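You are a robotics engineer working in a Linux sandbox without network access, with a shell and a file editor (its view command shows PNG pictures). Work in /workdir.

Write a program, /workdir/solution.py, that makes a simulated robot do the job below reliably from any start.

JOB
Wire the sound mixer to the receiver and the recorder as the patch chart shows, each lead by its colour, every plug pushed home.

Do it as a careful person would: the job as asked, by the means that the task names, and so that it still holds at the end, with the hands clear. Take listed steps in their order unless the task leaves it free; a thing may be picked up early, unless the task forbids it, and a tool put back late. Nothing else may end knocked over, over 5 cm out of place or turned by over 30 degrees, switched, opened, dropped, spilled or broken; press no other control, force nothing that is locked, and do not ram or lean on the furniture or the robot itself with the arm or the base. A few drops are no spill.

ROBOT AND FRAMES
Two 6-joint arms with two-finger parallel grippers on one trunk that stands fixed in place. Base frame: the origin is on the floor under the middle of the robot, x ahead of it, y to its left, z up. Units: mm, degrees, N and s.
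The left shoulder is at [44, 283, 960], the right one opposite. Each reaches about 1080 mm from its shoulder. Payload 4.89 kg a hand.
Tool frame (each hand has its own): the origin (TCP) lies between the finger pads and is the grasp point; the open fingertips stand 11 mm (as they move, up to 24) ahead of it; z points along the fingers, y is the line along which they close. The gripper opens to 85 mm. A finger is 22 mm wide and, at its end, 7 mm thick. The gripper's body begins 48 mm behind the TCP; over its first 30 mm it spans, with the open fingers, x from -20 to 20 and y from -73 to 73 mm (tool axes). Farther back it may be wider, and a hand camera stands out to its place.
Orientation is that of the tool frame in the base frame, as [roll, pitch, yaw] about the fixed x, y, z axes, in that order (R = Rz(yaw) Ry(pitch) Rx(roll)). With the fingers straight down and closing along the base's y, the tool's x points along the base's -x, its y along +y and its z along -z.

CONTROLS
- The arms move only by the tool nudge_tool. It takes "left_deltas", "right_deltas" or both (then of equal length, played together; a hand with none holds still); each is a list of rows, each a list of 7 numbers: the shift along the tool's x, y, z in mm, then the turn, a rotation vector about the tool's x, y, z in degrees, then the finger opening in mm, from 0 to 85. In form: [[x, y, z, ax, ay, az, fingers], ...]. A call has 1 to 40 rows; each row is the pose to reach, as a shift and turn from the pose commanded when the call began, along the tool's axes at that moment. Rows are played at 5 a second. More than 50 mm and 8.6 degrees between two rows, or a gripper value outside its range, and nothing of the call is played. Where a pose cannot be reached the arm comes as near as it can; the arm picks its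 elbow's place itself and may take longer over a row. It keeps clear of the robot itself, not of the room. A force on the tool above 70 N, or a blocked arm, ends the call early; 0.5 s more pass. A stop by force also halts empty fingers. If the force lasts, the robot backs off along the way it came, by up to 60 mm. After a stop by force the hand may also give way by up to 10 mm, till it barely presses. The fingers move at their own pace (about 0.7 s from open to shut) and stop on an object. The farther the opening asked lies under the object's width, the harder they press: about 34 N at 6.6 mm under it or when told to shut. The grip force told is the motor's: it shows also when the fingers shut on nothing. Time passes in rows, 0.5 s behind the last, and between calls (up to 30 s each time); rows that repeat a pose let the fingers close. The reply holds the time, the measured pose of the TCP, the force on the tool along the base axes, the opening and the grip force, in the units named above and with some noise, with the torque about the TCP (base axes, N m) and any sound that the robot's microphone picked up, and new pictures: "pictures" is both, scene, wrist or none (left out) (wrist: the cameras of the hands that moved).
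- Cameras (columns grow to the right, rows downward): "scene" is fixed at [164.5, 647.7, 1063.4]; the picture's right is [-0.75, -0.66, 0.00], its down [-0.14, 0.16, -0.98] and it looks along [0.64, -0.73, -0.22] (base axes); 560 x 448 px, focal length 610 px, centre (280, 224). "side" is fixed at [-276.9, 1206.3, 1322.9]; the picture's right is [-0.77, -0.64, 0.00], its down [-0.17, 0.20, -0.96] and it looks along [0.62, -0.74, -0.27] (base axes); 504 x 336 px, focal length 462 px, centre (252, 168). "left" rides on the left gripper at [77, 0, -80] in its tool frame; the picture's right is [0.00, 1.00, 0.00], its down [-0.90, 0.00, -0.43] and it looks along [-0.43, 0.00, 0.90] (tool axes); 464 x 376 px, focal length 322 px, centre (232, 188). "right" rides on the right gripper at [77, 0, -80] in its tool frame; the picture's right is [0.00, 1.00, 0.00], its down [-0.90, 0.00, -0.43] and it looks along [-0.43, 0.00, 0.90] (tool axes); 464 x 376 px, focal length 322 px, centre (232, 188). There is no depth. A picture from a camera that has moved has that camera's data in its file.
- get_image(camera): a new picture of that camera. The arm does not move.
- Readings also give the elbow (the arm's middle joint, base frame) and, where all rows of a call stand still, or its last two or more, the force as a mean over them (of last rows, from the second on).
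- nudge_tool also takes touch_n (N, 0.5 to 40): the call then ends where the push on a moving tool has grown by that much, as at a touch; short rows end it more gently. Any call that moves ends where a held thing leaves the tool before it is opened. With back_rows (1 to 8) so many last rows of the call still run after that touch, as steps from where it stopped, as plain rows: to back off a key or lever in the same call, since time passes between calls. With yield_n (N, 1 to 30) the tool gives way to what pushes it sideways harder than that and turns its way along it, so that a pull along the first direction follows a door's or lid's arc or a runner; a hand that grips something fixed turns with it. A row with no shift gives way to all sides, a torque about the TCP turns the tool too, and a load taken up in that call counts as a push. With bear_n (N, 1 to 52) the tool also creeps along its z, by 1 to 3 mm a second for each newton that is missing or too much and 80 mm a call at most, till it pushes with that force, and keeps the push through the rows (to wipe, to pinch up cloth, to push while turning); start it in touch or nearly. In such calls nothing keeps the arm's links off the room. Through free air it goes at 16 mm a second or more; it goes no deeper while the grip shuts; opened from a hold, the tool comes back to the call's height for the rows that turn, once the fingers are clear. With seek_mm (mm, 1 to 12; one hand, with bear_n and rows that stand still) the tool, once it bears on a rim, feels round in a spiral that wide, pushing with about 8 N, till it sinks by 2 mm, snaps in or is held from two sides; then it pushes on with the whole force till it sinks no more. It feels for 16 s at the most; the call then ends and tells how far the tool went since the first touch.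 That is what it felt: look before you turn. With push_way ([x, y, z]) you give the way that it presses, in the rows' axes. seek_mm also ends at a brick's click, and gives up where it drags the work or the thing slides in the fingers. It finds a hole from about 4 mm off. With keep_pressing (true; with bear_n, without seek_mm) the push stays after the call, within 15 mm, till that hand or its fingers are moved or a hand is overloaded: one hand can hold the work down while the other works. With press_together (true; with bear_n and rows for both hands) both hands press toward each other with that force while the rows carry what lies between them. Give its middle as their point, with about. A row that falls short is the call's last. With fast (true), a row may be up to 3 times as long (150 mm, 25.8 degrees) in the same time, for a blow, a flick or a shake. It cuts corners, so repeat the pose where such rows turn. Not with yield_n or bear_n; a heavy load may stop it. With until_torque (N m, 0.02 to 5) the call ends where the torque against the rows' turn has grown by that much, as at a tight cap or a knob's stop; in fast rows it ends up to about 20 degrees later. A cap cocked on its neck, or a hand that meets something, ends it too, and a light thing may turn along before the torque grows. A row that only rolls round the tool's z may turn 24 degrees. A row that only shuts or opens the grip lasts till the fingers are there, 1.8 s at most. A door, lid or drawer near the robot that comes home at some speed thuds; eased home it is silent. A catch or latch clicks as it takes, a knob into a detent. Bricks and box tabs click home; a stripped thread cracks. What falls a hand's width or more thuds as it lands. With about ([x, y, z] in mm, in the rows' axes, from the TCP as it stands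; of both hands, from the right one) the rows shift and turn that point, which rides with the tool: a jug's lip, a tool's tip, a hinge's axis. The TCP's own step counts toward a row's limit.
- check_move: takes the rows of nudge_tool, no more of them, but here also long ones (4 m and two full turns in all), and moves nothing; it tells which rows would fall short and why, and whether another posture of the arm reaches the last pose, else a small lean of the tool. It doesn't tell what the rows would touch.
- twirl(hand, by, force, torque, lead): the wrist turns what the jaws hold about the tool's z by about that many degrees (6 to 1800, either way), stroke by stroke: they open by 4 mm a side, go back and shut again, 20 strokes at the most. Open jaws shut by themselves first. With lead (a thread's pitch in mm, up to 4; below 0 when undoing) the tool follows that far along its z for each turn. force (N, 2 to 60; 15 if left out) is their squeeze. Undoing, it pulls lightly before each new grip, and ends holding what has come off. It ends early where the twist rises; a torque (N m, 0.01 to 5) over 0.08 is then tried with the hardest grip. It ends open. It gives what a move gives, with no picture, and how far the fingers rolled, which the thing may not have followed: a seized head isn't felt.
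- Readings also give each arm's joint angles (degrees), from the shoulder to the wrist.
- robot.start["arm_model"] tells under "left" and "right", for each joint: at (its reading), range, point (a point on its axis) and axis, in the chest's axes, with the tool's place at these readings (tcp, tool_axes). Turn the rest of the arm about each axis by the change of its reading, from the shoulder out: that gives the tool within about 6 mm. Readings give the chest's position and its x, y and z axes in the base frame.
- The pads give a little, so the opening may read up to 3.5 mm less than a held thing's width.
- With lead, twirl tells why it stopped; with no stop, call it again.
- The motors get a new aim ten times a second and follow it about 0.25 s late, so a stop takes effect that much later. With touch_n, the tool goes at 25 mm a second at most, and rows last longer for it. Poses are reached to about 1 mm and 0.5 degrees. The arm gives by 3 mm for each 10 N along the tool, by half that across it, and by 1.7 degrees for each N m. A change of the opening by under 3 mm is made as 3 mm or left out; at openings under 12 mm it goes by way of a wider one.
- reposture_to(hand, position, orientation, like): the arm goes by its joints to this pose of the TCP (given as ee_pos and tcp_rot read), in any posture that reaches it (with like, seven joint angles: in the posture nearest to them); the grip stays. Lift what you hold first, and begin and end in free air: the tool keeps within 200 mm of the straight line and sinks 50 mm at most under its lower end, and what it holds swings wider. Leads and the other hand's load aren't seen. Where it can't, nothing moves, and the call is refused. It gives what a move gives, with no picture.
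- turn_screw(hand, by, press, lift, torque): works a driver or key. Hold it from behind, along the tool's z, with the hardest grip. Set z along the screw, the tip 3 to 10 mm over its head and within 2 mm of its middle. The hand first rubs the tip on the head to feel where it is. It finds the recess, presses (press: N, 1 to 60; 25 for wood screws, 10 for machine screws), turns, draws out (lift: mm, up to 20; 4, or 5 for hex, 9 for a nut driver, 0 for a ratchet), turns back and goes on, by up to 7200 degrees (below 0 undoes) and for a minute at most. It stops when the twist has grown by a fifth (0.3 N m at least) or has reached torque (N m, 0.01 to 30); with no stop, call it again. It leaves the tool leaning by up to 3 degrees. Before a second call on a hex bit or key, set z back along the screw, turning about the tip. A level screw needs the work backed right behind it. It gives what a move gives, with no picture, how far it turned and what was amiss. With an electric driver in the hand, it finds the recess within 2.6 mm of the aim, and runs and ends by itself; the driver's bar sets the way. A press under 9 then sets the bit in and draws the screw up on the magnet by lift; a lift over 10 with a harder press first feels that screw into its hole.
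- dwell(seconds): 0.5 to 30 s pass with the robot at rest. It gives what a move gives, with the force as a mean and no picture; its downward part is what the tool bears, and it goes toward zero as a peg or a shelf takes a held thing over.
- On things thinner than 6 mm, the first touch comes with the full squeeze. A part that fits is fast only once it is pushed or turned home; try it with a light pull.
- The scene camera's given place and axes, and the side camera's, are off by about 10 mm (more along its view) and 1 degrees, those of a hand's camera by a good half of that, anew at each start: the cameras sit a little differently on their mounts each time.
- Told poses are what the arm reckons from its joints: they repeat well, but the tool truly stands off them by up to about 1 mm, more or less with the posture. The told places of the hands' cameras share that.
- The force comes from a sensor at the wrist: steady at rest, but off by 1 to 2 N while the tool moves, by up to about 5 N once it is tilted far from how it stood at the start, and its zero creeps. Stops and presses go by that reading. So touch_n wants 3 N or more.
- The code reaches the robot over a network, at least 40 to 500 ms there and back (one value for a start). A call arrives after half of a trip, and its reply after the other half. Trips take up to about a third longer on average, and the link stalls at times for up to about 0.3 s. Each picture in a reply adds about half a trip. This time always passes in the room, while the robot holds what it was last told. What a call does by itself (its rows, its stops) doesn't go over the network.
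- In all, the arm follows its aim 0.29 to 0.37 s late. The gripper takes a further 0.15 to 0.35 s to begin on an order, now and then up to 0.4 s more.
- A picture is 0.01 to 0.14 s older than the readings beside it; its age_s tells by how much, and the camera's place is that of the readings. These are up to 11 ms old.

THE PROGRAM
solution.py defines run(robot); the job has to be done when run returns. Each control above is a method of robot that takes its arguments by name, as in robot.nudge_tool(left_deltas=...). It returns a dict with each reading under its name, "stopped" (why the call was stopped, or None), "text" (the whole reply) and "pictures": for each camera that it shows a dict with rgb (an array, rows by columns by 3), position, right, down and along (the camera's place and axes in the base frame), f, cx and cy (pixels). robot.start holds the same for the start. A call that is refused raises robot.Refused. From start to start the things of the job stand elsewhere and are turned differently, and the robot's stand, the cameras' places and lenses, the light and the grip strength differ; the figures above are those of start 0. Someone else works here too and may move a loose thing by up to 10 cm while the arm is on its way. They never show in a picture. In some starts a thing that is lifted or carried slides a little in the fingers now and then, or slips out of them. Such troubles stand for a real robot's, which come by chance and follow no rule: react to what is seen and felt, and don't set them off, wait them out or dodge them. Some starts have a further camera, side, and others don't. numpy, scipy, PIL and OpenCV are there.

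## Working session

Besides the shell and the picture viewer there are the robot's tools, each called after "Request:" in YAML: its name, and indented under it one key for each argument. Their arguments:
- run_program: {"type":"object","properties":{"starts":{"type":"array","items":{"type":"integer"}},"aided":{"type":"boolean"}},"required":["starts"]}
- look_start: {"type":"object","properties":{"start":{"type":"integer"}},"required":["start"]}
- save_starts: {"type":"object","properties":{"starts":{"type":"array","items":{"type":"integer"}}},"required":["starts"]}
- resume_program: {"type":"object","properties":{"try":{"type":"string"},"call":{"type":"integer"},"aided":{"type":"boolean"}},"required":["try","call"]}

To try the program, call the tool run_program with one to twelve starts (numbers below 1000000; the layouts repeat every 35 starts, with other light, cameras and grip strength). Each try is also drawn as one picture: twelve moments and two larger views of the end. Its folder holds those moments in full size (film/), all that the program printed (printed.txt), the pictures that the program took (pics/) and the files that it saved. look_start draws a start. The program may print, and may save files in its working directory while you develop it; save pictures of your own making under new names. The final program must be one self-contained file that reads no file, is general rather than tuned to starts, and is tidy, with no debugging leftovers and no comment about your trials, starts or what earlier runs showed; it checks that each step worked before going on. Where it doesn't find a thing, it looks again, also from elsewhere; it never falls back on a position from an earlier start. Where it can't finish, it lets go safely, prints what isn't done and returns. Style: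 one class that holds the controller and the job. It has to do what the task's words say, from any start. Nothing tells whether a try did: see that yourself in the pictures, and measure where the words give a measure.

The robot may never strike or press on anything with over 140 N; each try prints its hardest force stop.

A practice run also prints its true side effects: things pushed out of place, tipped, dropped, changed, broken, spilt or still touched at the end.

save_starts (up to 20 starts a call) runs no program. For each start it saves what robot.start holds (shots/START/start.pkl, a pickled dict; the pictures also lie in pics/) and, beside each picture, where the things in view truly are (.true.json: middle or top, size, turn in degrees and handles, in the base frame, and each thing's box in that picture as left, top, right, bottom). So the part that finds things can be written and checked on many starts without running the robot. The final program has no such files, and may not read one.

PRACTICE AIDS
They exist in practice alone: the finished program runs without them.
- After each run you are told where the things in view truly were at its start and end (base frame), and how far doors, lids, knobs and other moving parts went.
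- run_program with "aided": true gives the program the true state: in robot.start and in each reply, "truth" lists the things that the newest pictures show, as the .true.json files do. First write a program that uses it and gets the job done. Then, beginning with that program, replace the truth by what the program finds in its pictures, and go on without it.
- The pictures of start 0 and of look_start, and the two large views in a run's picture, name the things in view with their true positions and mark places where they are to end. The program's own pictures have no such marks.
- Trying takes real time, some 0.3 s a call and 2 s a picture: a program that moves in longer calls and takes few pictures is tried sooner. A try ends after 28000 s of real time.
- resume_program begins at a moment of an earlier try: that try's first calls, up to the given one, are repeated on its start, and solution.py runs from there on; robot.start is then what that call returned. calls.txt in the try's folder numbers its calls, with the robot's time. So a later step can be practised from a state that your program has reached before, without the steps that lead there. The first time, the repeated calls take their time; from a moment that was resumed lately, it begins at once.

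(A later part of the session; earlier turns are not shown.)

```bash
            raise GiveUp(f'the {hand} camera could not be calibrated')

    def sight_sockets(self, picture, hand):
        """(picture, box, socket's index, pixel) for each known socket whose nut shows."""
        view, z = make_view(picture, self.mount[hand]), self.table_z() + SOCKET_HEIGHT
        nuts = find_nuts(view, self.bench_yaw, z)
        sightings = []
        for name, place in self.boxes.items():
            for index, point in enumerate(socket_points(name, place, z)):
                near = [nut for nut in nuts if np.linalg.norm(nut.point - point) < 18 and nut.quality > 0.76]
                if near:
                    sightings.append((picture, name, index, max(near, key=lambda nut: nut.quality).pixel))
        return sightings

    def fit_mount(self, hand, sightings):
        names = sorted({name for _, name, _, _ in sightings})
        if len(sightings) < 12:
            return

        def errors(values):
            places = dict(zip(names, values[7:].reshape(-1, 3)))
            views = {id(picture): picture for picture, _, _, _ in sightings}
            views = {key: make_view(picture, values[:6]) for key, picture in views.items()}
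            seen = [project(views[id(picture)], socket_points(name, places[name], values[6])[index]) - pixel
                    for picture, name, index, pixel in sightings]
            return np.r_[np.ravel(seen) / 0.4, (values - guess) / doubt]

        guess = np.r_[np.zeros(6), self.table_z() + SOCKET_HEIGHT, np.ravel([self.boxes[name] for name in names])]
        doubt = np.r_[4, 4, 8, 0.7, 0.7, 0.7, 20, [30, 30, 3] * len(names)]
        fit = least_squares(errors, least_squares(errors, guess, loss='soft_l1').x, loss='cauchy', f_scale=2)
        misses = 0.4 * np.hypot(*fit.fun[:2 * len(sightings)].reshape(-1, 2).T)
        self.note('calibration', hand, len(sightings), fit.x, np.percentile(misses, [50, 80, 100]))
        self.boxes.update(zip(names, fit.x[7:].reshape(-1, 3)))
        if np.percentile(misses, 80) < 1.5:
            self.mount[hand], self.table[hand] = fit.x[:6], fit.x[6] - SOCKET_HEIGHT
            self.calibrated.add(hand)

    def learn_labels(self):
        """Takes each box's lettering afresh with a calibrated camera, to follow the box by later."""
        for name in self.boxes:
            for distance, roll in ((260, 0), (300, 10), (300, -10), (350, 0)):
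                middle = np.r_[self.boxes[name][:2], self.table_z() + SOCKET_HEIGHT]
                hand, view = self.look(middle, distance, (self.boxes[name][2], roll, 40), aim=15)
                if view is None:
                    continue
                z = self.table_z(hand) + SOCKET_HEIGHT
                match = match_row(find_nuts(view, self.bench_yaw, z), name, self.bench_yaw)
                if match:
                    def errors(place):
                        points = socket_points(name, place, z)
                        return np.ravel([project(view, points[index]) - nut.pixel for index, nut in match[1].items()])

                    self.boxes[name] = least_squares(errors, match[0]).x
                    self.labels[name] = sample(view, ink(view), label_band(name, self.boxes[name][None], z)[0])
                    self.note('label', name, self.boxes[name])
                    break
            else:
                raise GiveUp(f'the {name} could not be seen well')

    def follow_box(self, name, hand, view):
        """Takes the box's present place from its lettering. True if it was found."""
        for reach in (16, 120):
            place, quality = locate_box(view, name, self.labels[name], self.boxes[name],
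                                        self.table_z(hand) + SOCKET_HEIGHT, reach)
            self.note('box', name, place, round(quality, 2))
            if quality > 0.5:
                self.boxes[name] = place
                return True
        return False

    def spot_plugs(self, hand, view, colours):
        """The loose plugs of these colours in a view, on the table or on a box, and the view's maps."""
        table = self.table_z(hand)

        def unplugged(points):
            free = np.ones(len(points), bool)
            for socket in self.filled:
                mouth = self.mouth(socket)
                for out in (12, 30):
                    pixel = project(view, mouth[:3] - out * heading(mouth[3]))
                    free &= np.linalg.norm(points - on_level(view, pixel, points[:1, 2].sum()), axis=1) > 13
            return free

        def on_table(points):
            up_the_ray = points + (view.eye - points) * (BOX_HEIGHT - 15) / (view.eye[2] - table)
            local = (points - self.bench_point(0, 0)) @ np.stack([heading(self.bench_yaw), heading(self.bench_yaw + 90)], -1)
            return (unplugged(points) & (self.box_distance(points) > 0) & (self.box_distance(up_the_ray) > 0)
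                    & (local[:, 0] < BOX_DEPTH) & (local[:, 0] > -330) & (np.abs(local[:, 1]) < 700))

        def on_box(points):
            return self.box_distance(points - 15 * UP) <= 0

        plugs, layers = find_plugs(view, table + BARREL_RADIUS, colours, on_table)
        raised, _ = find_plugs(view, table + BOX_HEIGHT + BARREL_RADIUS + 1, [c for c in colours if c != 'white'], on_box)
        plugs += [plug for plug in raised if plug.quality > 0.45]
        self.note('spotted', [(plug.colour, plug.place.round(1).tolist(), round(plug.quality, 2)) for plug in plugs])
        return [plug for plug in plugs if plug.quality > (0.55 if plug.colour == 'white' else 0.42)], layers

    def survey(self, wanted):
        """Looks over the table, from ever more places, until the plugs for these sockets have been seen."""
        colours = sorted({self.colour_of[socket] for socket in wanted})
        known = [self.loose[socket].place[:3] for socket in wanted if socket in self.loose]
        lefts = [(point - self.bench_point(0, 0)) @ heading(self.bench_yaw + 90.0) for point in known]
        spots = [(-115, left, 330, 0, 0) for left in sorted((290, 0, -290), key=lambda left: min(
            [abs(left - other) for other in lefts] + [1000]))]
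        spots += [(-60, left, 260, yaw, 0) for left, yaw in ((150, 30), (-150, -30), (-430, -30), (430, 30))]
        spots += [(-150, left, 330, 0, tilt) for left, tilt in ((300, 30), (0, 30), (-300, 30), (560, 0), (-560, 0))]
        seen = []
        for ahead, left, distance, yaw, tilt in spots:
            hand, view = self.look(self.bench_point(ahead, left), distance, (self.bench_yaw + yaw, 0, tilt - 10), aim=17)
            if view is None:
                continue
            plugs, layers = self.spot_plugs(hand, view, colours)
            for plug in plugs:
                plug.clutter = float(clutter(view, layers, plug.place, [0.0], 9, 19)[0])
            seen = sorted(seen + plugs, key=lambda plug: -plug.quality)
            seen = [plug for index, plug in enumerate(seen) if not any(
                other.colour == plug.colour and np.linalg.norm(other.place[:2] - plug.place[:2]) < 45
                for other in seen[:index])]
            found = self.assign(seen)
            if all(socket in found for socket in wanted):
                break
        for socket in wanted:
            self.loose.pop(socket, None)
        self.loose.update(self.assign(seen))

    def assign(self, plugs):
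        """{socket: plug}: of a lead's two loose plugs, the one farther left goes to the socket farther left."""
        left = heading(self.bench_yaw + 90.0)
        found = {}
        for colour, sockets in CHART.items():
            free = sorted((s for s in sockets if s not in self.filled), key=lambda s: self.mouth(s)[:3] @ left)
            ends = sorted([plug for plug in plugs if plug.colour == colour][:len(free)],
                          key=lambda plug: plug.place[:3] @ left)
            if len(ends) == len(free):
                found.update(zip(free, ends))
            elif ends:
                last = [s for s in free if s in self.loose and np.linalg.norm(self.loose[s].place[:2] - ends[0].place[:2]) < 130]
                found[last[0] if last else free[int(heading(ends[0].place[3]) @ left > 0)]] = ends[0]
        return found

    # ------------------------------------------------------------------------ picking up

    def grip_pose(self, place, roll, tilt, height=0.3, along=-1.0):
        """The pose at which the shut fingers hold a plug, their lowest corner so high over what it lies on."""
        axes = tool_axes((place[3], roll, tilt))
        corner = 11 * abs(axes[2, 0]) + (BARREL_RADIUS + 7.5) * abs(axes[2, 1])
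        bite = (BARREL_RADIUS - height - corner) / -axes[2, 2]
        point = place[:3] + along * heading(place[3])
        return np.r_[point + (bite - FINGERTIP) * axes[:, 2], place[3], roll, tilt], bite

    def socket_roll(self, hand, socket, tilt):
        """The least roll with which this hand, so tilted, reaches a socket; None if there is none."""
        mouth = self.mouth(socket)
        for roll in (0, 8, -8, 16, -16, 24, -24, 30, -30):
            axes = tool_axes((mouth[3], roll, tilt))
            pose = np.r_[mouth[:3] - 16 * heading(mouth[3]) - 20 * axes[:, 2], mouth[3], roll, tilt]
            farther = pose + np.r_[18 * heading(mouth[3]) + 15 * UP, 0, 0, 0]
            if self.spare_reach(hand, farther) > 0 and self.clearance(pose, 16, socket) > 0:
                return roll
        return None

    def plan_grip(self, place, socket):
        """The best hand, roll and tilt to take a lying plug with, and whether that grip can put it in."""
        best = None
        for hand in HANDS:
            for tilt in (0, 10, 20, 30, 40):
                socket_roll = self.socket_roll(hand, socket, tilt)
                for roll in (0, 5, -5, 10, -10, 14, -14, 17, -17, 20, -20):
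                    pose, bite = self.grip_pose(place, roll, tilt)
                    depth = bite + 11 * np.tan(np.radians(tilt))
                    spare = min(self.spare_reach(hand, pose), self.spare_reach(hand, pose + np.r_[40 * UP, 0, 0, 0]))
                    if spare < 0 or depth < 1.4:
                        continue
                    room = self.clearance(pose, self.GRIP_OPENING)
                    if room < 1:
                        continue
                    cost = (100 * (socket_roll is None) + 0.3 * abs(socket_roll or 0) + 0.5 * tilt + abs(roll)
                            + 0.02 * tilt * abs(roll) + 12 * (1 - ramp(room, 1, 6)) + 6 * (1 - ramp(spare, 0, 150)))
                    if best is None or cost < best.cost:
                        best = SimpleNamespace(hand=hand, roll=roll, tilt=tilt, cost=cost, direct=socket_roll is not None)
        return best

    def close_up(self, socket, hand):
        """Looks straight down on the plug for this socket. It gives the plug, the view and its maps."""
        plug = self.loose[socket]
        for distance in (175, 280):
            _, view = self.look(plug.place[:3], distance, (plug.place[3], 0, -12), [hand], aim=14)
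            if view is None:
                continue
            plugs, layers = self.spot_plugs(hand, view, [plug.colour])
            plugs = [other for other in plugs if np.linalg.norm(other.place[:2] - plug.place[:2]) < 120]
            if plugs:
                return plugs[0], view, layers
        return None, None, None

    def pick(self, socket):
        """Takes the plug for this socket off the table. It gives the hold, or None."""
        grip = self.plan_grip(self.loose[socket].place, socket)
        for _ in range(3):
            if grip is None:
                return None
            hand, before = grip.hand, self.loose[socket].place
            plug, view, layers = self.close_up(socket, hand)
            if plug is None:
                del self.loose[socket]
                return None
            self.loose[socket].place = plug.place
            grip = self.plan_grip(plug.place, socket)
            if grip and grip.hand == hand and np.linalg.norm(plug.place[:2] - before[:2]) < 25:
                break
        else:
            return None
        place, way = plug.place, heading(plug.place[3])
        entries = np.array([0.0, -12, -20, -28, 14, 24, 32])
        crossing = clutter(view, layers, place, entries, 8.5, 11)
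        under = clutter(view, layers, place, entries, 11, 19)
        self.note('pick', socket, place, grip, crossing.round(), under.round())
        entry = 0.0
        if crossing[0] + under[0] > 25:
            entry = entries[np.argmin(crossing + under + 15 * (entries != 0) + 10 * (entries > 0))]
        pose, _ = self.grip_pose(place, grip.roll, grip.tilt)
        fingers = tool_axes(pose[3:])[:, 2]
        down = pose + np.r_[entry * way, 0, 0, 0]
        if self.clearance(down, self.GRIP_OPENING) < 1:
            down = pose
        self.opening[hand] = self.GRIP_OPENING
        self.travel(hand, down - np.r_[75 * fingers, 0, 0, 0])
        if self.move(hand, down - np.r_[9 * fingers, 0, 0, 0], touch_n=5):
            self.move(hand, down + np.r_[3 * fingers, 0, 0, 0], step=1.5, touch_n=3.5)
        landed = self.pose(hand)
        rise = landed[2] - pose[2]
        self.note('landed', rise)
        self.move(hand, pose + np.r_[max(rise + 0.5 - 4.0 * abs(np.sin(np.radians(grip.roll))), -1) * UP, 0, 0, 0], step=10)
        width = self.set_fingers(hand, 0.0)
        at = self.pose(hand)
        if not 12.5 < width < 15.0:
            self.note('bad width', width)
            self.set_fingers(hand, self.GRIP_OPENING)
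            self.shift(hand, -60 * fingers)
            return None
        middle = (place[:3] - at[:3]) @ tool_axes(at[3:])
        hold = SimpleNamespace(hand=hand, colour=plug.colour, middle=middle * [1, 0, 1], tilt=at[5], direct=grip.direct)
        self.shift(hand, -25 * fingers - 12 * way)
        self.shift(hand, -30 * fingers - 15 * way + 20 * UP)
        return hold if self.check_hold(hold) else self.let_go(hand)

    def holding(self, hand):
        return 12.0 < self.state[hand + '_grip_width'] < 15.5

    def check_hold(self, hold):
        """Measures how the plug sits in the fingers."""
        view = self.view(hold.hand)
        self.note('hold', hold)
        return self.holding(hold.hand)

    def let_go(self, hand):
        self.set_fingers(hand, self.GRIP_OPENING)

    # ------------------------------------------------------------------------ plugging in

    def holding_pose(self, hold, point, yaw, roll, extra_tilt=0.0):
        """The pose that brings the held plug's middle to a point, level and pointing at this yaw."""
        angles = (yaw, roll, hold.tilt + extra_tilt)
        return np.r_[point - tool_axes(angles) @ hold.middle, angles]

    def insert(self, hold, socket):
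        """Carries the held plug to its socket and pushes it home. True if it snapped in."""
        hand, name = hold.hand, socket[0]
        mouth = self.mouth(socket, hand)
        roll = self.socket_roll(hand, socket, hold.tilt) or 0
        stand_off = mouth[:3] - 100 * heading(mouth[3]) + 50 * UP
        self.move(hand, self.holding_pose(hold, stand_off, mouth[3], roll / 2, max(0.0, 38 - hold.tilt)))
        view = self.view(hand)
        if not self.holding(hand):
            return False
        self.follow_box(name, hand, view)
        mouth = self.mouth(socket, hand)
        way = heading(mouth[3])

        def at(depth, lift=0.0):
            return self.holding_pose(hold, mouth[:3] + (depth - PIN_END) * way + lift * UP, mouth[3], roll)

        def depth():
            return (self.pose(hand)[:3] - at(0)[:3]) @ way

        self.move(hand, at(-25, 25))
        self.move(hand, at(-14), touch_n=8)
        self.move(hand, at(-7))
        self.check_hold(hold)
        self.note('aim', self.pose(hand) - at(-7))
        entered = self.move(hand, at(9), step=2, touch_n=8) or depth() > 5
        self.note('entered', entered, depth())
        snapped = False
        if not entered:
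            self.move(hand, at(-2))
            push = (way @ tool_axes(self.pose(hand)[3:])).tolist()
            reply = self.play(hand, [[0, 0, 0, 0, 0, 0, 0]] * 5, bear_n=14, seek_mm=5, push_way=push)
            self.note('seek', depth(), reply['text'][-400:])
            snapped = 'snap' in reply['text']
            entered = depth() > 5
        if entered and not snapped:
            self.shift(hand, (65 - depth()) * way, step=2, touch_n=22)
            snapped = 'snap' in self.state['text']
        self.note('pushed', snapped, depth())
        if not entered:
            self.move(hand, at(-25))
            return False
        self.filled.add(socket)
        self.loose.pop(socket, None)
        self.set_fingers(hand, self.GRIP_OPENING)
        self.shift(hand, -30 * tool_axes(self.pose(hand)[3:])[:, 2] - 3 * way)
        return True

    # ------------------------------------------------------------------------ the job

    def next_socket(self):
        """The socket to fill next: the mixer's first, and none whose cord would cover a waiting plug."""
        def cost(socket):
            mouth, plug = self.mouth(socket), self.loose[socket]
            total = 6 * self.failures[socket] + 3 * ramp(plug.clutter, 20, 150)
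            total += 4 * (CHART[plug.colour][0] not in self.filled | {socket})
            for other, waiting in self.loose.items():
                ahead, left = (waiting.place[:3] - mouth[:3]) @ np.stack([heading(mouth[3]), heading(mouth[3] + 90)], -1)
                if other != socket:
                    total += 5 * ramp(abs(left), 70, 25) * ramp(-ahead, 170, 70) + 0.3 * (other[0] == 'mixer' and socket[0] != 'mixer')
            return total + 0.004 * self.box_distance(plug.place[None, :3])[0]

        return min(self.loose, key=cost)

    def run(self):
        self.find_boxes()
        self.learn_labels()
        self.survey(list(self.colour_of))
        for _ in range(22):
            missing = [socket for socket in self.colour_of if socket not in self.filled]
            if not missing:
                break
            if not self.loose:
                self.survey(missing)
                if not self.loose:
                    break
            socket = self.next_socket()
            hold = self.pick(socket)
            if not (hold and self.insert(hold, socket)):
                self.failures[socket] += 1
                if hold:
                    self.let_go(hold.hand)
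                self.survey([socket])
        for hand in HANDS:
            self.park(hand)


def run(robot):
    Patcher(robot).run()
E
python3 - <<'E'
s=open('/workdir/dev/p1_head.py').read()
s=s.replace("BOX_DEPTH, BOX_HEIGHT, KNOB_HEIGHT, SOCKET_HEIGHT = 120, 70, 81, 40","BOX_DEPTH, BOX_HEIGHT, SOCKET_HEIGHT = 120, 70, 40\nKNOB_DEPTH, KNOB_RADIUS, KNOB_HEIGHT = 36, 8, 81")
s=s.replace("CAMERA_ALONG = np.array([-0.43, 0.0, 0.903])\n","")
s=s.replace("UP = np.array([0.0, 0.0, 1.0])","""UP = np.array([0.0, 0.0, 1.0])
HANDS = ('left', 'right')
# Changes of [yaw, roll, tilt] that may bring a view within reach, the slightest first.
VIEW_CHANGES = sorted(product((0, 25, -25, 50, -50, 90, -90, 135, -135, 180), (0, 10, -10, 20, -20, 30, -30), (0, 10, 20, 30, 40)),
                      key=lambda change: np.abs(change) @ [0.4, 1.0, 0.8])""")
s=s.replace("from types import","from itertools import product\nfrom types import")
open('/workdir/dev/p1_head.py','w').write(s)
E
cat > dev/devwrap.py <<'E'


import pickle as _pk, traceback as _tb, time as _time
np.set_printoptions(precision=1, suppress=True, linewidth=250, floatmode='maxprec')
class Dev(Patcher):
    def __init__(self, robot):
        self.f = open('log.txt', 'w'); self.pics = []; self.calls = 0; self.t0 = _time.time()
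        super().__init__(robot)
    def note(self, *w):
        print('#', *w, file=self.f, flush=True)
    def play(self, hand, rows, **o):
        r = super().play(hand, rows, **o); self.calls += 1
        import inspect
        who = '<'.join(f.function for f in inspect.stack(0)[1:5] if f.function not in ('move', 'play', 'picture', 'shift', 'fly', 'run'))
        extra = [l[:110] for l in r['text'].split('\n') if not l.startswith(('left_', 'right_', 'time', 'chest', 'left joints', 'right joints', 'stopped in', 'stops so far', 'picture')) and l.strip()]
        st = r['stopped'] and ('TOUCH' if 'as much as was asked' in r['stopped'] else 'STOP ' + r['stopped'][:150])
        tag = ''
        if o.get('pictures'):
            p = dict(r['pictures'][hand]); p['png'] = cv2.imencode('.png', p.pop('rgb'))[1]
            self.pics.append(dict(call=self.calls, who=who, hand=hand, pic=p, pose=self.pose(hand), width=r[hand + '_grip_width'], truth=r.get('truth'),
                                  mount=self.mount[hand].copy(), boxes={k: v.copy() for k, v in self.boxes.items()}, filled=set(self.filled), table=self.table_z(hand), hold=getattr(self, 'dev_hold', None)))
            tag = f'PIC{len(self.pics) - 1}'
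        print(self.calls, r['time'], hand[0], who, self.pose(hand), 'F', np.array(r[hand + '_wrist_force']), 'w', r[hand + '_grip_width'], st or '', tag, extra or '', file=self.f, flush=True)
        return r
    def check_hold(self, hold, *a, **k):
        self.dev_hold = dict(vars(hold))
        return super().check_hold(hold, *a, **k)
def run(robot):
    d = Dev(robot)
    try:
        d.run()
    except Exception:
        _tb.print_exc(file=d.f); print(_tb.format_exc()[-400:])
    finally:
        d.note('END filled', len(d.filled), 'failures', {k: v for k, v in d.failures.items() if v}, 'real', round(_time.time() - d.t0))
        _pk.dump(dict(pics=d.pics, labels=d.labels, mount=d.mount), open('pics.pkl', 'wb'))
E
cat > dev/build.sh <<'E'
cd /workdir; cat dev/p1_head.py dev/p2_nuts.py dev/p3_plugs.py dev/p4_ctl.py > dev/sol.py; cat dev/sol.py dev/devwrap.py > solution.py; python3 -m py_compile solution.py
E
sh dev/build.sh; cat > dev/g4.py <<'E'
from g1 import *
e=np.array([0.69,1.72,2.12,0.34,-0.35,-0.52]); L=pickle.load(open('runs/004_start9/log.pkl','rb')); p=L[10][1]['pictures']['left']
s=4; u,v=np.meshgrid(np.arange(-140*s,140*s)/s,np.arange(-10*s,130*s)/s); X=np.stack([810+v,10+u,821+0*u],-1); m=proj(p,X,e).astype(np.float32)
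im=cv2.remap(p['rgb'],m[...,0],m[...,1],cv2.INTER_CUBIC)[...,::-1].copy()
for k in range(0,130,10): cv2.line(im,(0,(k+10)*s),(200,(k+10)*s),(0,255,255),1)
cv2.imwrite('dev/o.png',im)
E
python3 dev/g4.py
```

```text
(no output)
```

View /workdir/dev/o.png

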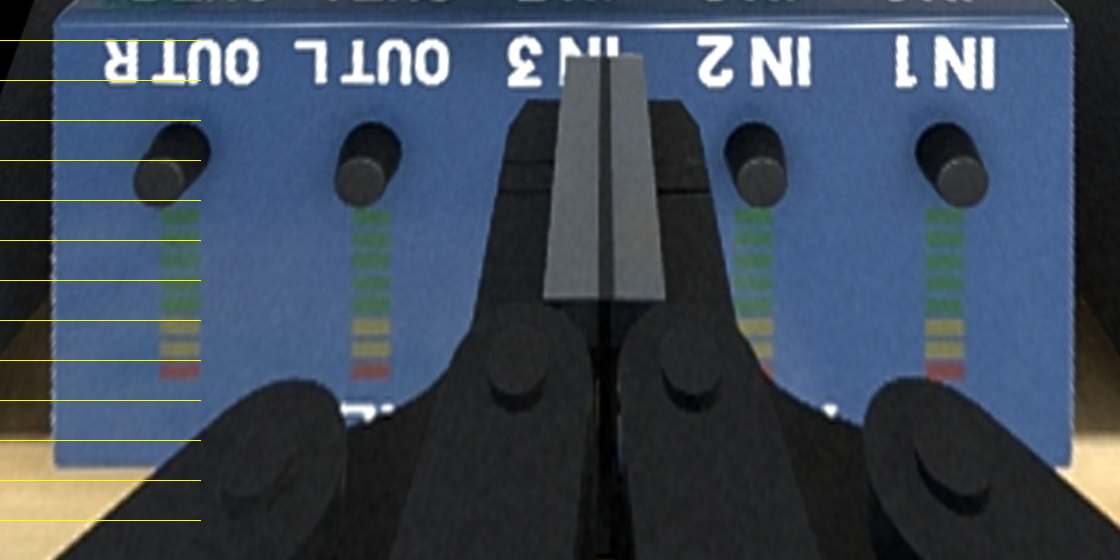

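```bash
cd /workdir && ls && ls dev runs && wc -l dev/*.py && cat dev/build.sh && cat dev/p1_head.py
```

```text
__pycache__
dev
pics
runs
shots
solution.py
start0
dev:
base.py
build.sh
devwrap.py
e1.py
e2.py
e3.py
e4.py
g1.py
g2.py
g3.py
g4.py
lg.sh
m_left_0.png
m_left_12.png
m_left_24.png
m_right_0.png
m_right_12.png
m_right_24.png
m_scene_0.png
m_scene_12.png
m_scene_24.png
mont.py
o.png
p1_head.py
p2_nuts.py
p3_plugs.py
p4_ctl.py
sheet.py
sol.py
t_plugs.py
t_vis.py

runs:
003_start0
004_start0
004_start3
004_start9
005_start0
006_start0
    44 dev/base.py
    36 dev/devwrap.py
    21 dev/e1.py
    21 dev/e2.py
    26 dev/e3.py
    48 dev/e4.py
    24 dev/g1.py
    51 dev/g2.py
    18 dev/g3.py
     6 dev/g4.py
    15 dev/mont.py
   160 dev/p1_head.py
   108 dev/p2_nuts.py
   141 dev/p3_plugs.py
   638 dev/p4_ctl.py
    15 dev/sheet.py
  1047 dev/sol.py
    24 dev/t_plugs.py
    16 dev/t_vis.py
  2459 total
cd /workdir; cat dev/p1_head.py dev/p2_nuts.py dev/p3_plugs.py dev/p4_ctl.py > dev/sol.py; cat dev/sol.py dev/devwrap.py > solution.py; python3 -m py_compile solution.py
"""Wires the sound mixer to the receiver and the recorder as the patch chart shows.

Units are mm, degrees and N. A hand's pose is [x, y, z, yaw, roll, tilt]: at zero angles the
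fingers point down and a held plug points along +x; roll turns the hand about that plug and
tilt leans it back toward the cord. A plug's place is [x, y, z, yaw] of its barrel's middle.
A box's place is [x, y, yaw] of the middle of its front, yaw pointing into the box.
"""
from itertools import product
from types import SimpleNamespace

import cv2
import numpy as np
from scipy import ndimage
from scipy.optimize import least_squares
from scipy.spatial.transform import Rotation

# The patch chart: each lead's colour, with its socket on the mixer and its other socket.
CHART = {
    'red': (('mixer', 'IN 2'), ('receiver', 'HOST')),
    'yellow': (('mixer', 'IN 3'), ('receiver', 'GUEST')),
    'green': (('mixer', 'IN 1'), ('receiver', 'BOOM')),
    'white': (('mixer', 'OUT L'), ('recorder', 'LEFT')),
    'blue': (('mixer', 'OUT R'), ('recorder', 'RIGHT')),
}
# How far each socket lies to the left of the middle of its box.
SOCKETS = {
    'mixer': {'IN 1': 100, 'IN 2': 50, 'IN 3': 0, 'OUT L': -50, 'OUT R': -100},
    'receiver': {'HOST': 50, 'GUEST': 0, 'BOOM': -50},
    'recorder': {'LEFT': 30, 'RIGHT': -30},
}
BOX_WIDTH = {'mixer': 270, 'receiver': 170, 'recorder': 140}
BOX_DEPTH, BOX_HEIGHT, SOCKET_HEIGHT = 120, 70, 40
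KNOB_DEPTH, KNOB_RADIUS, KNOB_HEIGHT = 36, 8, 81
USUAL_TABLE_Z = 740.0

# A plug, along its axis from the barrel's middle: black boot, coloured barrel, bare pin.
BOOT_END, BARREL_END, PIN_END = -25.0, 15.0, 45.0
BARREL_RADIUS, PIN_RADIUS, CORD_LENGTH = 6.7, 3.0, 400.0
HUES = {'red': 0, 'yellow': 52, 'green': 135, 'blue': 220}

CAMERA_AT = np.array([77.0, 0.0, -80.0])
FINGERTIP = 24.2
UP = np.array([0.0, 0.0, 1.0])
HANDS = ('left', 'right')
# Changes of [yaw, roll, tilt] that may bring a view within reach, the slightest first.
VIEW_CHANGES = sorted(product((0, 25, -25, 50, -50, 90, -90, 135, -135, 180), (0, 10, -10, 20, -20, 30, -30), (0, 10, 20, 30, 40)),
                      key=lambda change: np.abs(change) @ [0.4, 1.0, 0.8])


# ---------------------------------------------------------------------------- geometry

def heading(yaw):
    """The level unit vector(s) at this yaw."""
    yaw = np.radians(yaw)
    return np.stack([np.cos(yaw), np.sin(yaw), np.zeros_like(yaw)], -1)


def bearing(vector):
    return np.degrees(np.arctan2(vector[..., 1], vector[..., 0]))


def wrap(angle):
    return (angle + 180.0) % 360.0 - 180.0


def unit(vector):
    return vector / np.linalg.norm(vector, axis=-1, keepdims=True)


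def ramp(value, low, high):
    return np.clip((value - low) / (high - low), 0.0, 1.0)


def tool_axes(angles):
    """The tool's axes, as columns, for [yaw, roll, tilt]."""
    yaw, roll, tilt = angles
    return Rotation.from_euler('ZXY', [yaw, roll, 180.0 - tilt], degrees=True).as_matrix()


def climb(score, start, steps, shrink=(1, 0.5, 0.25, 0.12)):
    """A pattern search for the best of score(), which rates many rows of parameters at once."""
    moves = np.stack(np.meshgrid(*[(0, -s, s) if s else (0,) for s in steps]), -1).reshape(-1, len(steps))
    best = np.array(start, float)
    for scale in shrink:
        for _ in range(8):
            trials = best + scale * moves
            scores = score(trials)
            best = trials[scores.argmax()]
            if scores.argmax() == 0:
                break
    return best, float(scores.max())


# ---------------------------------------------------------------------------- pictures

def make_view(picture, mount=np.zeros(6)):
    """A picture with its camera's pose, corrected by the mounting error [shift, turn]."""
    left, _, right = np.linalg.svd(np.array([picture['right'], picture['down'], picture['along']]).T)
    axes = left @ right
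    return SimpleNamespace(
        rgb=picture['rgb'], f=picture['f'], centre=np.array([picture['cx'], picture['cy']]),
        eye=picture['position'] + axes @ mount[:3],
        axes=axes @ Rotation.from_rotvec(mount[3:], degrees=True).as_matrix())


def project(view, points):
    local = (points - view.eye) @ view.axes
    return local[..., :2] / np.maximum(local[..., 2:], 1.0) * view.f + view.centre


def on_level(view, pixels, z):
    """Where the rays through these pixels meet the level z."""
    flat = (pixels - view.centre) / view.f
    rays = np.concatenate([flat, np.ones_like(flat[..., :1])], -1) @ view.axes.T
    return view.eye + rays * (z - view.eye[2]) / np.minimum(rays[..., 2:], -0.05)


def in_picture(view, points, margin=0):
    pixels = project(view, points)
    return np.all((pixels >= margin) & (pixels < np.array(view.rgb.shape[1::-1]) - margin), axis=-1)


def sample(view, image, points):
    """The image's values where a 2-D array of points shows; zero outside the picture."""
    pixels = project(view, points).astype(np.float32)
    return cv2.remap(image, pixels[..., 0], pixels[..., 1], cv2.INTER_LINEAR)


def peaks(image, size, least):
    """Pixels (column, row) of the image's local maxima, the highest first."""
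    rows, columns = np.nonzero((image == ndimage.maximum_filter(image, size)) & (image > least))
    return np.stack([columns, rows], -1)[np.argsort(-image[rows, columns])].astype(float)


def correlation(values, pattern):
    values = values - values.mean(-1, keepdims=True)
    return values @ unit(pattern - pattern.mean()) / (np.linalg.norm(values, axis=-1) + 20.0)


def grey(view):
    return view.rgb.astype(np.float32).mean(2)


def balanced_hsv(view):
    """Hue, saturation and value, after making the pale surroundings neutral."""
    rgb = view.rgb.astype(np.float32) + 1.0
    top, bottom = rgb.max(2), rgb.min(2)
    pale = (bottom > 0.65 * top) & (top > np.percentile(top, 50))
    if pale.sum() > 500:
        cast = np.median(rgb[pale] / top[pale][:, None], axis=0)
        rgb = (rgb / cast).astype(np.float32)
    return cv2.split(cv2.cvtColor(rgb, cv2.COLOR_RGB2HSV))


def colour_maps(view):
    """For each of the four bright lead colours, how well each pixel shows it (0 to 1)."""
    hue, saturation, value = balanced_hsv(view)
    vivid = ramp(saturation, 0.25, 0.55) * ramp(value, 25, 50)
    return {colour: (vivid * ramp(np.abs(wrap(hue - middle)), *((15, 8) if colour == 'yellow' else (35, 20)))
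                     ).astype(np.float32) for colour, middle in HUES.items()}
```

```bash
cd /workdir && cat dev/p2_nuts.py dev/p3_plugs.py
```

```text
# ---------------------------------------------------------------------------- sockets

def nut_pattern():
    """Points on a box's front round a socket (left, up) and how bright its hex nut makes them."""
    left, up = np.mgrid[-12:12.1:0.8, -12:12.1:0.8].reshape(2, -1)
    near = np.hypot(left, up) < 12.5
    left, up = left[near], up[near]
    flats = np.abs(heading(np.array([0.0, 60.0, 120.0]))[:, :2] @ [left, up]).max(0)
    return left, up, ramp(flats, 8.0, 6.8) * ramp(np.hypot(left, up), 3.1, 4.3)


NUT_LEFT, NUT_UP, NUT_SHADE = nut_pattern()


def find_nuts(view, yaw, z):
    """The sockets' nuts in a picture: pixel, point at the height z, match and blueness of each."""
    image = grey(view)
    spread = NUT_LEFT[:, None] * heading(yaw + 90.0) + NUT_UP[:, None] * UP

    def match(pixels):
        return correlation(sample(view, image, on_level(view, pixels, z)[:, None] + spread), NUT_SHADE)

    holes = np.vstack([peaks(cv2.GaussianBlur(image, (0, 0), 2.2 * size) - cv2.GaussianBlur(image, (0, 0), size),
                             3, 1.5) for size in (1.2, 2.2)])
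    nuts = []
    for hole in holes[match(holes) > 0.4] if len(holes) else []:
        pixel, quality = climb(match, hole, (1, 1))
        point = on_level(view, pixel, z)
        if quality > 0.72 and all(np.linalg.norm(point - nut.point) > 8 for nut in nuts):
            red, _, blue = np.median(sample(view, view.rgb, (point + 1.5 * spread)[None])[0], axis=0)
            nuts.append(SimpleNamespace(pixel=pixel, point=point, quality=quality, blue=blue > 1.35 * red + 3))
    return nuts


def socket_points(name, place, z):
    """The box's socket mouths from left to right."""
    return np.array([*place[:2], z]) + np.outer(list(SOCKETS[name].values()), heading(place[2] + 90.0))


def match_row(nuts, name, yaw):
    """The box's place and {socket's index: nut}, if its row of sockets is among the nuts."""
    nuts = [nut for nut in nuts if nut.blue == (name == 'mixer')]
    span = np.ptp(list(SOCKETS[name].values()))
    best, best_total = None, 0.0
    for first in nuts:
        for last in nuts:
            across = first.point - last.point
            if abs(np.linalg.norm(across) - span) > 0.07 * span + 2 or abs(wrap(bearing(across) - 90 - yaw)) > 30:
                continue
            row = {}
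            for index, point in enumerate(np.linspace(first.point, last.point, len(SOCKETS[name]))):
                row.update({index: nut for nut in nuts if np.linalg.norm(nut.point - point) < 5})
            total = sum(nut.quality for nut in row.values())
            if len(row) >= 0.75 * len(SOCKETS[name]) and total > best_total:
                middle = (first.point + last.point) / 2
                best, best_total = (np.array([*middle[:2], wrap(bearing(across) - 90)]), row), total
    return best


def ink(view):
    """The picture's thin bright strokes: lettering, without the shading behind it."""
    return cv2.morphologyEx(grey(view), cv2.MORPH_TOPHAT, np.ones((9, 9), np.uint8))


def label_band(name, places, z, extra=0):
    """For each place, a grid (up, left) of points over the lettering above the box's sockets."""
    half = BOX_WIDTH[name] // 2 - 10 + extra
    up, left = np.mgrid[11:28:1.5, -half:half + 1:1.0]
    middles = np.c_[places[:, :2], np.full(len(places), z)]
    return middles[:, None, None] + left[..., None] * heading(places[:, 2] + 90.0)[:, None, None] + up[..., None] * UP


def locate_box(view, name, label, near, z, reach):
    """The place within reach of near at which the box's lettering fits the picture best, and the match."""
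    image = ink(view)

    def match(places):
        return correlation(sample(view, image, label_band(name, places, z).reshape(len(places), -1, 3)), label.ravel())

    start, best = near, -1.0
    for turn in np.arange(-(reach // 20), reach // 20 + 1) * 4.0:
        for depth in np.arange(-reach, reach + 1, 4.0):
            place = near + [*(depth * heading(near[2] + turn))[:2], turn]
            band = sample(view, image, label_band(name, place[None], z, reach)[0])
            scores = cv2.matchTemplate(band + np.float32(0.01) * (np.arange(band.shape[1]) % 2).astype(np.float32), label, cv2.TM_CCOEFF_NORMED)[0]
            if scores.max() > best:
                start, best = place + [*((scores.argmax() - reach) * heading(place[2] + 90.0))[:2], 0], scores.max()
    return climb(match, start, (1.5, 1.5, 1.2))


def lead_stretch(view, z):
    """The middle, the yaw across and the length of the longest red, green or yellow streak at the level z."""
    x, y = np.mgrid[100:1200:3.0, -1000:1000:3.0]
    grid = np.stack([x, y, np.full_like(x, z)], -1)
    maps = colour_maps(view)
    best = None, None, 0.0
    for colour in ('red', 'green', 'yellow'):
        streaks, count = ndimage.label(ndimage.binary_dilation(sample(view, maps[colour], grid) > 0.3, iterations=4))
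        for index in range(1, count + 1):
            points = grid[streaks == index]
            spread, axes = np.linalg.eigh(np.cov(points[:, :2].T))
            length, width = np.sqrt(12 * spread[::-1])
            if width < 0.25 * length and best[2] < length < 1.8 * CORD_LENGTH:
                middle = points.mean(0)
                best = middle, bearing(axes[:, 0] * np.sign(axes[:, 0] @ middle[:2])), length
    return best


# ---------------------------------------------------------------------------- plugs

def plug_pattern():
    """Named sets of points on and round a plug's outline: [along, across, bulge].

    Seen aslant, a round end bulges along the axis; the third number tells how far and which way.
    The points alternate between the plug's two sides.
    """
    def strip(along, across, bulge=0.0):
        return [(s, side * t, bulge) for s in along for t in across for side in (-1, 1)]

    barrel, pin = np.arange(-10.0, 13.0, 3.0), np.arange(24.0, 42.0, 2.5)
    return {name: np.array(points) for name, points in {
        'barrel': strip(barrel, (2.0,)) + strip((-12.0,), (1.0, 3.0)),
        'barrel_rim': strip(barrel, (5.5,)),
        'beside_barrel': strip(barrel, (8.0,)),
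        'barrel_front': strip((13.8,), (1.0, 2.0, 3.0, 4.0), 6.0),
        'past_barrel': strip((16.2,), (1.0, 2.0, 3.0, 4.0), 6.0),
        'boot': strip((-23.8, -22.5, -21.0), (0.5, 1.5)) + strip((-19.0, -17.0), (1.0, 2.5), -2.0),
        'beside_boot': strip((-24.0, -22.0, -20.0), (5.0,), -3.0),
        'past_boot': strip((-26.3, -28.0), (0.4, 1.0), -2.0),
        'behind': strip((-32.0, -36.0, -40.0), (4.5,)),
        'pin_rim': strip(pin, (2.2,)),
        'beside_pin': strip(pin, (4.5,)),
        'tip': strip((43.7,), (0.4, 1.2), 1.0),
        'past_tip': strip((46.5,), (0.4, 1.2), 1.0),
    }.items()}


PLUG_PARTS = plug_pattern()
PLUG_POINTS = np.vstack(list(PLUG_PARTS.values()))
PLUG_SPLITS = np.cumsum([len(points) for points in PLUG_PARTS.values()])[:-1]


def plug_layers(view, scale):
    """The maps that plugs and cords are told by, for a picture with that many pixels to the mm."""
    def disc(radius):
        return cv2.getStructuringElement(cv2.MORPH_ELLIPSE, (2 * int(np.clip(radius * scale, 2, 30)) + 1,) * 2)

    layers = colour_maps(view)
    value = cv2.GaussianBlur(view.rgb.max(2).astype(np.float32), (0, 0), 0.6) + 4.0
    around = cv2.morphologyEx(value, cv2.MORPH_CLOSE, disc(9))
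    coloured = np.max(list(layers.values()), axis=0)
    pale = (1 - coloured) * ramp(value / np.percentile(value, 80), 0.3, 0.5)
    layers.update(white=ramp(value / around, 0.5, 0.85) * pale, coloured=coloured, light=np.log(value),
                  black=ramp(value / around, 0.6, 0.25) * (1 - coloured),
                  white_cord=ramp(value / cv2.morphologyEx(value, cv2.MORPH_OPEN, disc(4)), 1.04, 1.14) * pale,
                  chroma=np.log(np.ptp(cv2.GaussianBlur(view.rgb, (0, 0), 0.6), axis=2) + 10.0))
    return {name: layer.astype(np.float32) for name, layer in layers.items()}


def plug_cues(view, layers, colour, middles, ways):
    """How well each part of plugs with these middles and axes shows in the picture (about 0 to 1)."""
    rays = unit(middles - view.eye)
    across = unit(np.cross(ways, rays))
    slant = np.abs(np.sum(ways * rays, -1))
    slant = np.minimum(slant / np.sqrt(1 - slant ** 2), 1.5)
    along = PLUG_POINTS[:, 0] + PLUG_POINTS[:, 2] * slant[:, None]
    points = middles[:, None] + along[..., None] * ways[:, None] + PLUG_POINTS[:, 1, None] * across[:, None]
    seen = {name: dict(zip(PLUG_PARTS, np.split(sample(view, layers[name], points), PLUG_SPLITS, axis=1)))
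            for name in (colour, 'light', 'chroma', 'coloured')}

    def step(layer, high, low, full):
        return np.tanh((seen[layer][high] - seen[layer][low]) / full)

    def both_sides(values):
        return np.sqrt(np.maximum(values.reshape(len(values), -1, 2).mean(1), 0.03).prod(1))

    def over_boot(part):
        return np.tanh((seen['light'][part] - seen['light']['boot'].mean(1, keepdims=True)) / 0.9)

    rim = step('light', 'beside_pin', 'pin_rim', 0.3)
    cues = SimpleNamespace(
        barrel=seen[colour]['barrel'].mean(1),
        boot=both_sides(over_boot('beside_boot')),
        tail=over_boot('past_boot').mean(1),
        pin=np.maximum(both_sides(rim), both_sides(-rim)) * (1 - seen['coloured']['pin_rim'].mean(1)) ** 0.5,
        tip=np.abs(step('light', 'past_tip', 'tip', 0.3).mean(1)))
    if colour == 'white':
        cues.sides = both_sides(np.abs(step('light', 'barrel_rim', 'beside_barrel', 0.12)))
        cues.front = step('light', 'barrel_front', 'past_barrel', 0.25).mean(1)
        cues.barrel = cues.barrel * (1 - seen['coloured']['past_boot'].mean(1))
    else:
        cues.sides = both_sides(step('chroma', 'barrel_rim', 'beside_barrel', 0.7))
        cues.front = step('chroma', 'barrel_front', 'past_barrel', 0.7).mean(1)
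    return cues


def lying_match(view, layers, colour, middles, ways):
    """How well whole plugs with these middles and axes fit the picture (about 0 to 1)."""
    cues = plug_cues(view, layers, colour, middles, ways)
    boot = np.maximum(0.6 * cues.boot + 0.4 * cues.tail, 0.0)
    pin = 0.75 * cues.pin + 0.25 * cues.tip
    outline = np.maximum(0.65 * cues.sides + 0.35 * cues.front, 0.0)
    if colour == 'white':
        return cues.barrel * (boot * pin) ** 0.4 * outline ** 0.2
    return (0.5 + 0.5 * cues.barrel) * (0.55 * outline + 0.25 * boot + 0.2 * pin)


def find_plugs(view, z, colours, where):
    """Plugs of these colours with their axes level at z, among the points that where() allows."""
    scale = view.f / np.linalg.norm(on_level(view, view.centre, z) - view.eye)
    layers = plug_layers(view, scale)
    turns = np.arange(0.0, 360.0, 10.0)
    found = []
    for colour in colours:
        def match(places):
            return lying_match(view, layers, colour, places[:, :3], heading(places[:, 3]))

        if colour == 'white':
            marks, offset = cv2.GaussianBlur(layers['black'], (0, 0), 2 * scale), 20.0
        else:
            strength = layers[colour] * np.exp(layers['chroma'])
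            marks, offset = cv2.GaussianBlur(strength, (0, 0), 5 * scale) / 60.0, 0.0
        seeds = on_level(view, peaks(marks, 2 * int(5 * scale) + 1, 0.3), z)
        for seed in seeds[where(seeds)][:40]:
            places = np.vstack([np.c_[seed + (offset + slide) * heading(turns), turns] for slide in (-5, 0, 5)])
            scores = match(places)
            for start in places[np.argsort(-scores)[:2]] if scores.max() > 0.2 else []:
                place, quality = climb(match, start, (1.6, 1.6, 0, 4))
                ends = place[:3] + np.outer([BOOT_END, PIN_END], heading(place[3]))
                if quality > 0.35 and in_picture(view, ends).all():
                    found.append(SimpleNamespace(colour=colour, place=place, quality=quality, boot=ends[0]))
    plugs = []
    for plug in sorted(found, key=lambda plug: (plug.colour == 'white', -plug.quality)):
        if all(np.linalg.norm(plug.boot - other.boot) > 9 and np.linalg.norm(plug.place[:2] - other.place[:2])
               > (18 if plug.colour == other.colour else 9) for other in plugs):
            plugs.append(plug)
    return sorted(plugs, key=lambda plug: -plug.quality), layers


def clutter(view, layers, place, along, near, far):
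    """For each spot along a plug's axis, how much cord or plug lies near to far from the axis, under a finger."""
    things = np.max([layers['coloured'], layers['white_cord']], axis=0)
    way, side = heading(place[3]), heading(place[3] + 90.0)
    s, t = np.mgrid[-13:13.1:1.0, near:far + 0.1:1.0].reshape(2, -1)
    patch = np.vstack([s[:, None] * way + t[:, None] * side, s[:, None] * way - t[:, None] * side])
    middles = place[:3] + np.outer(along, way) - 2 * UP
    return sample(view, things, middles[:, None] + patch).sum(1)
```

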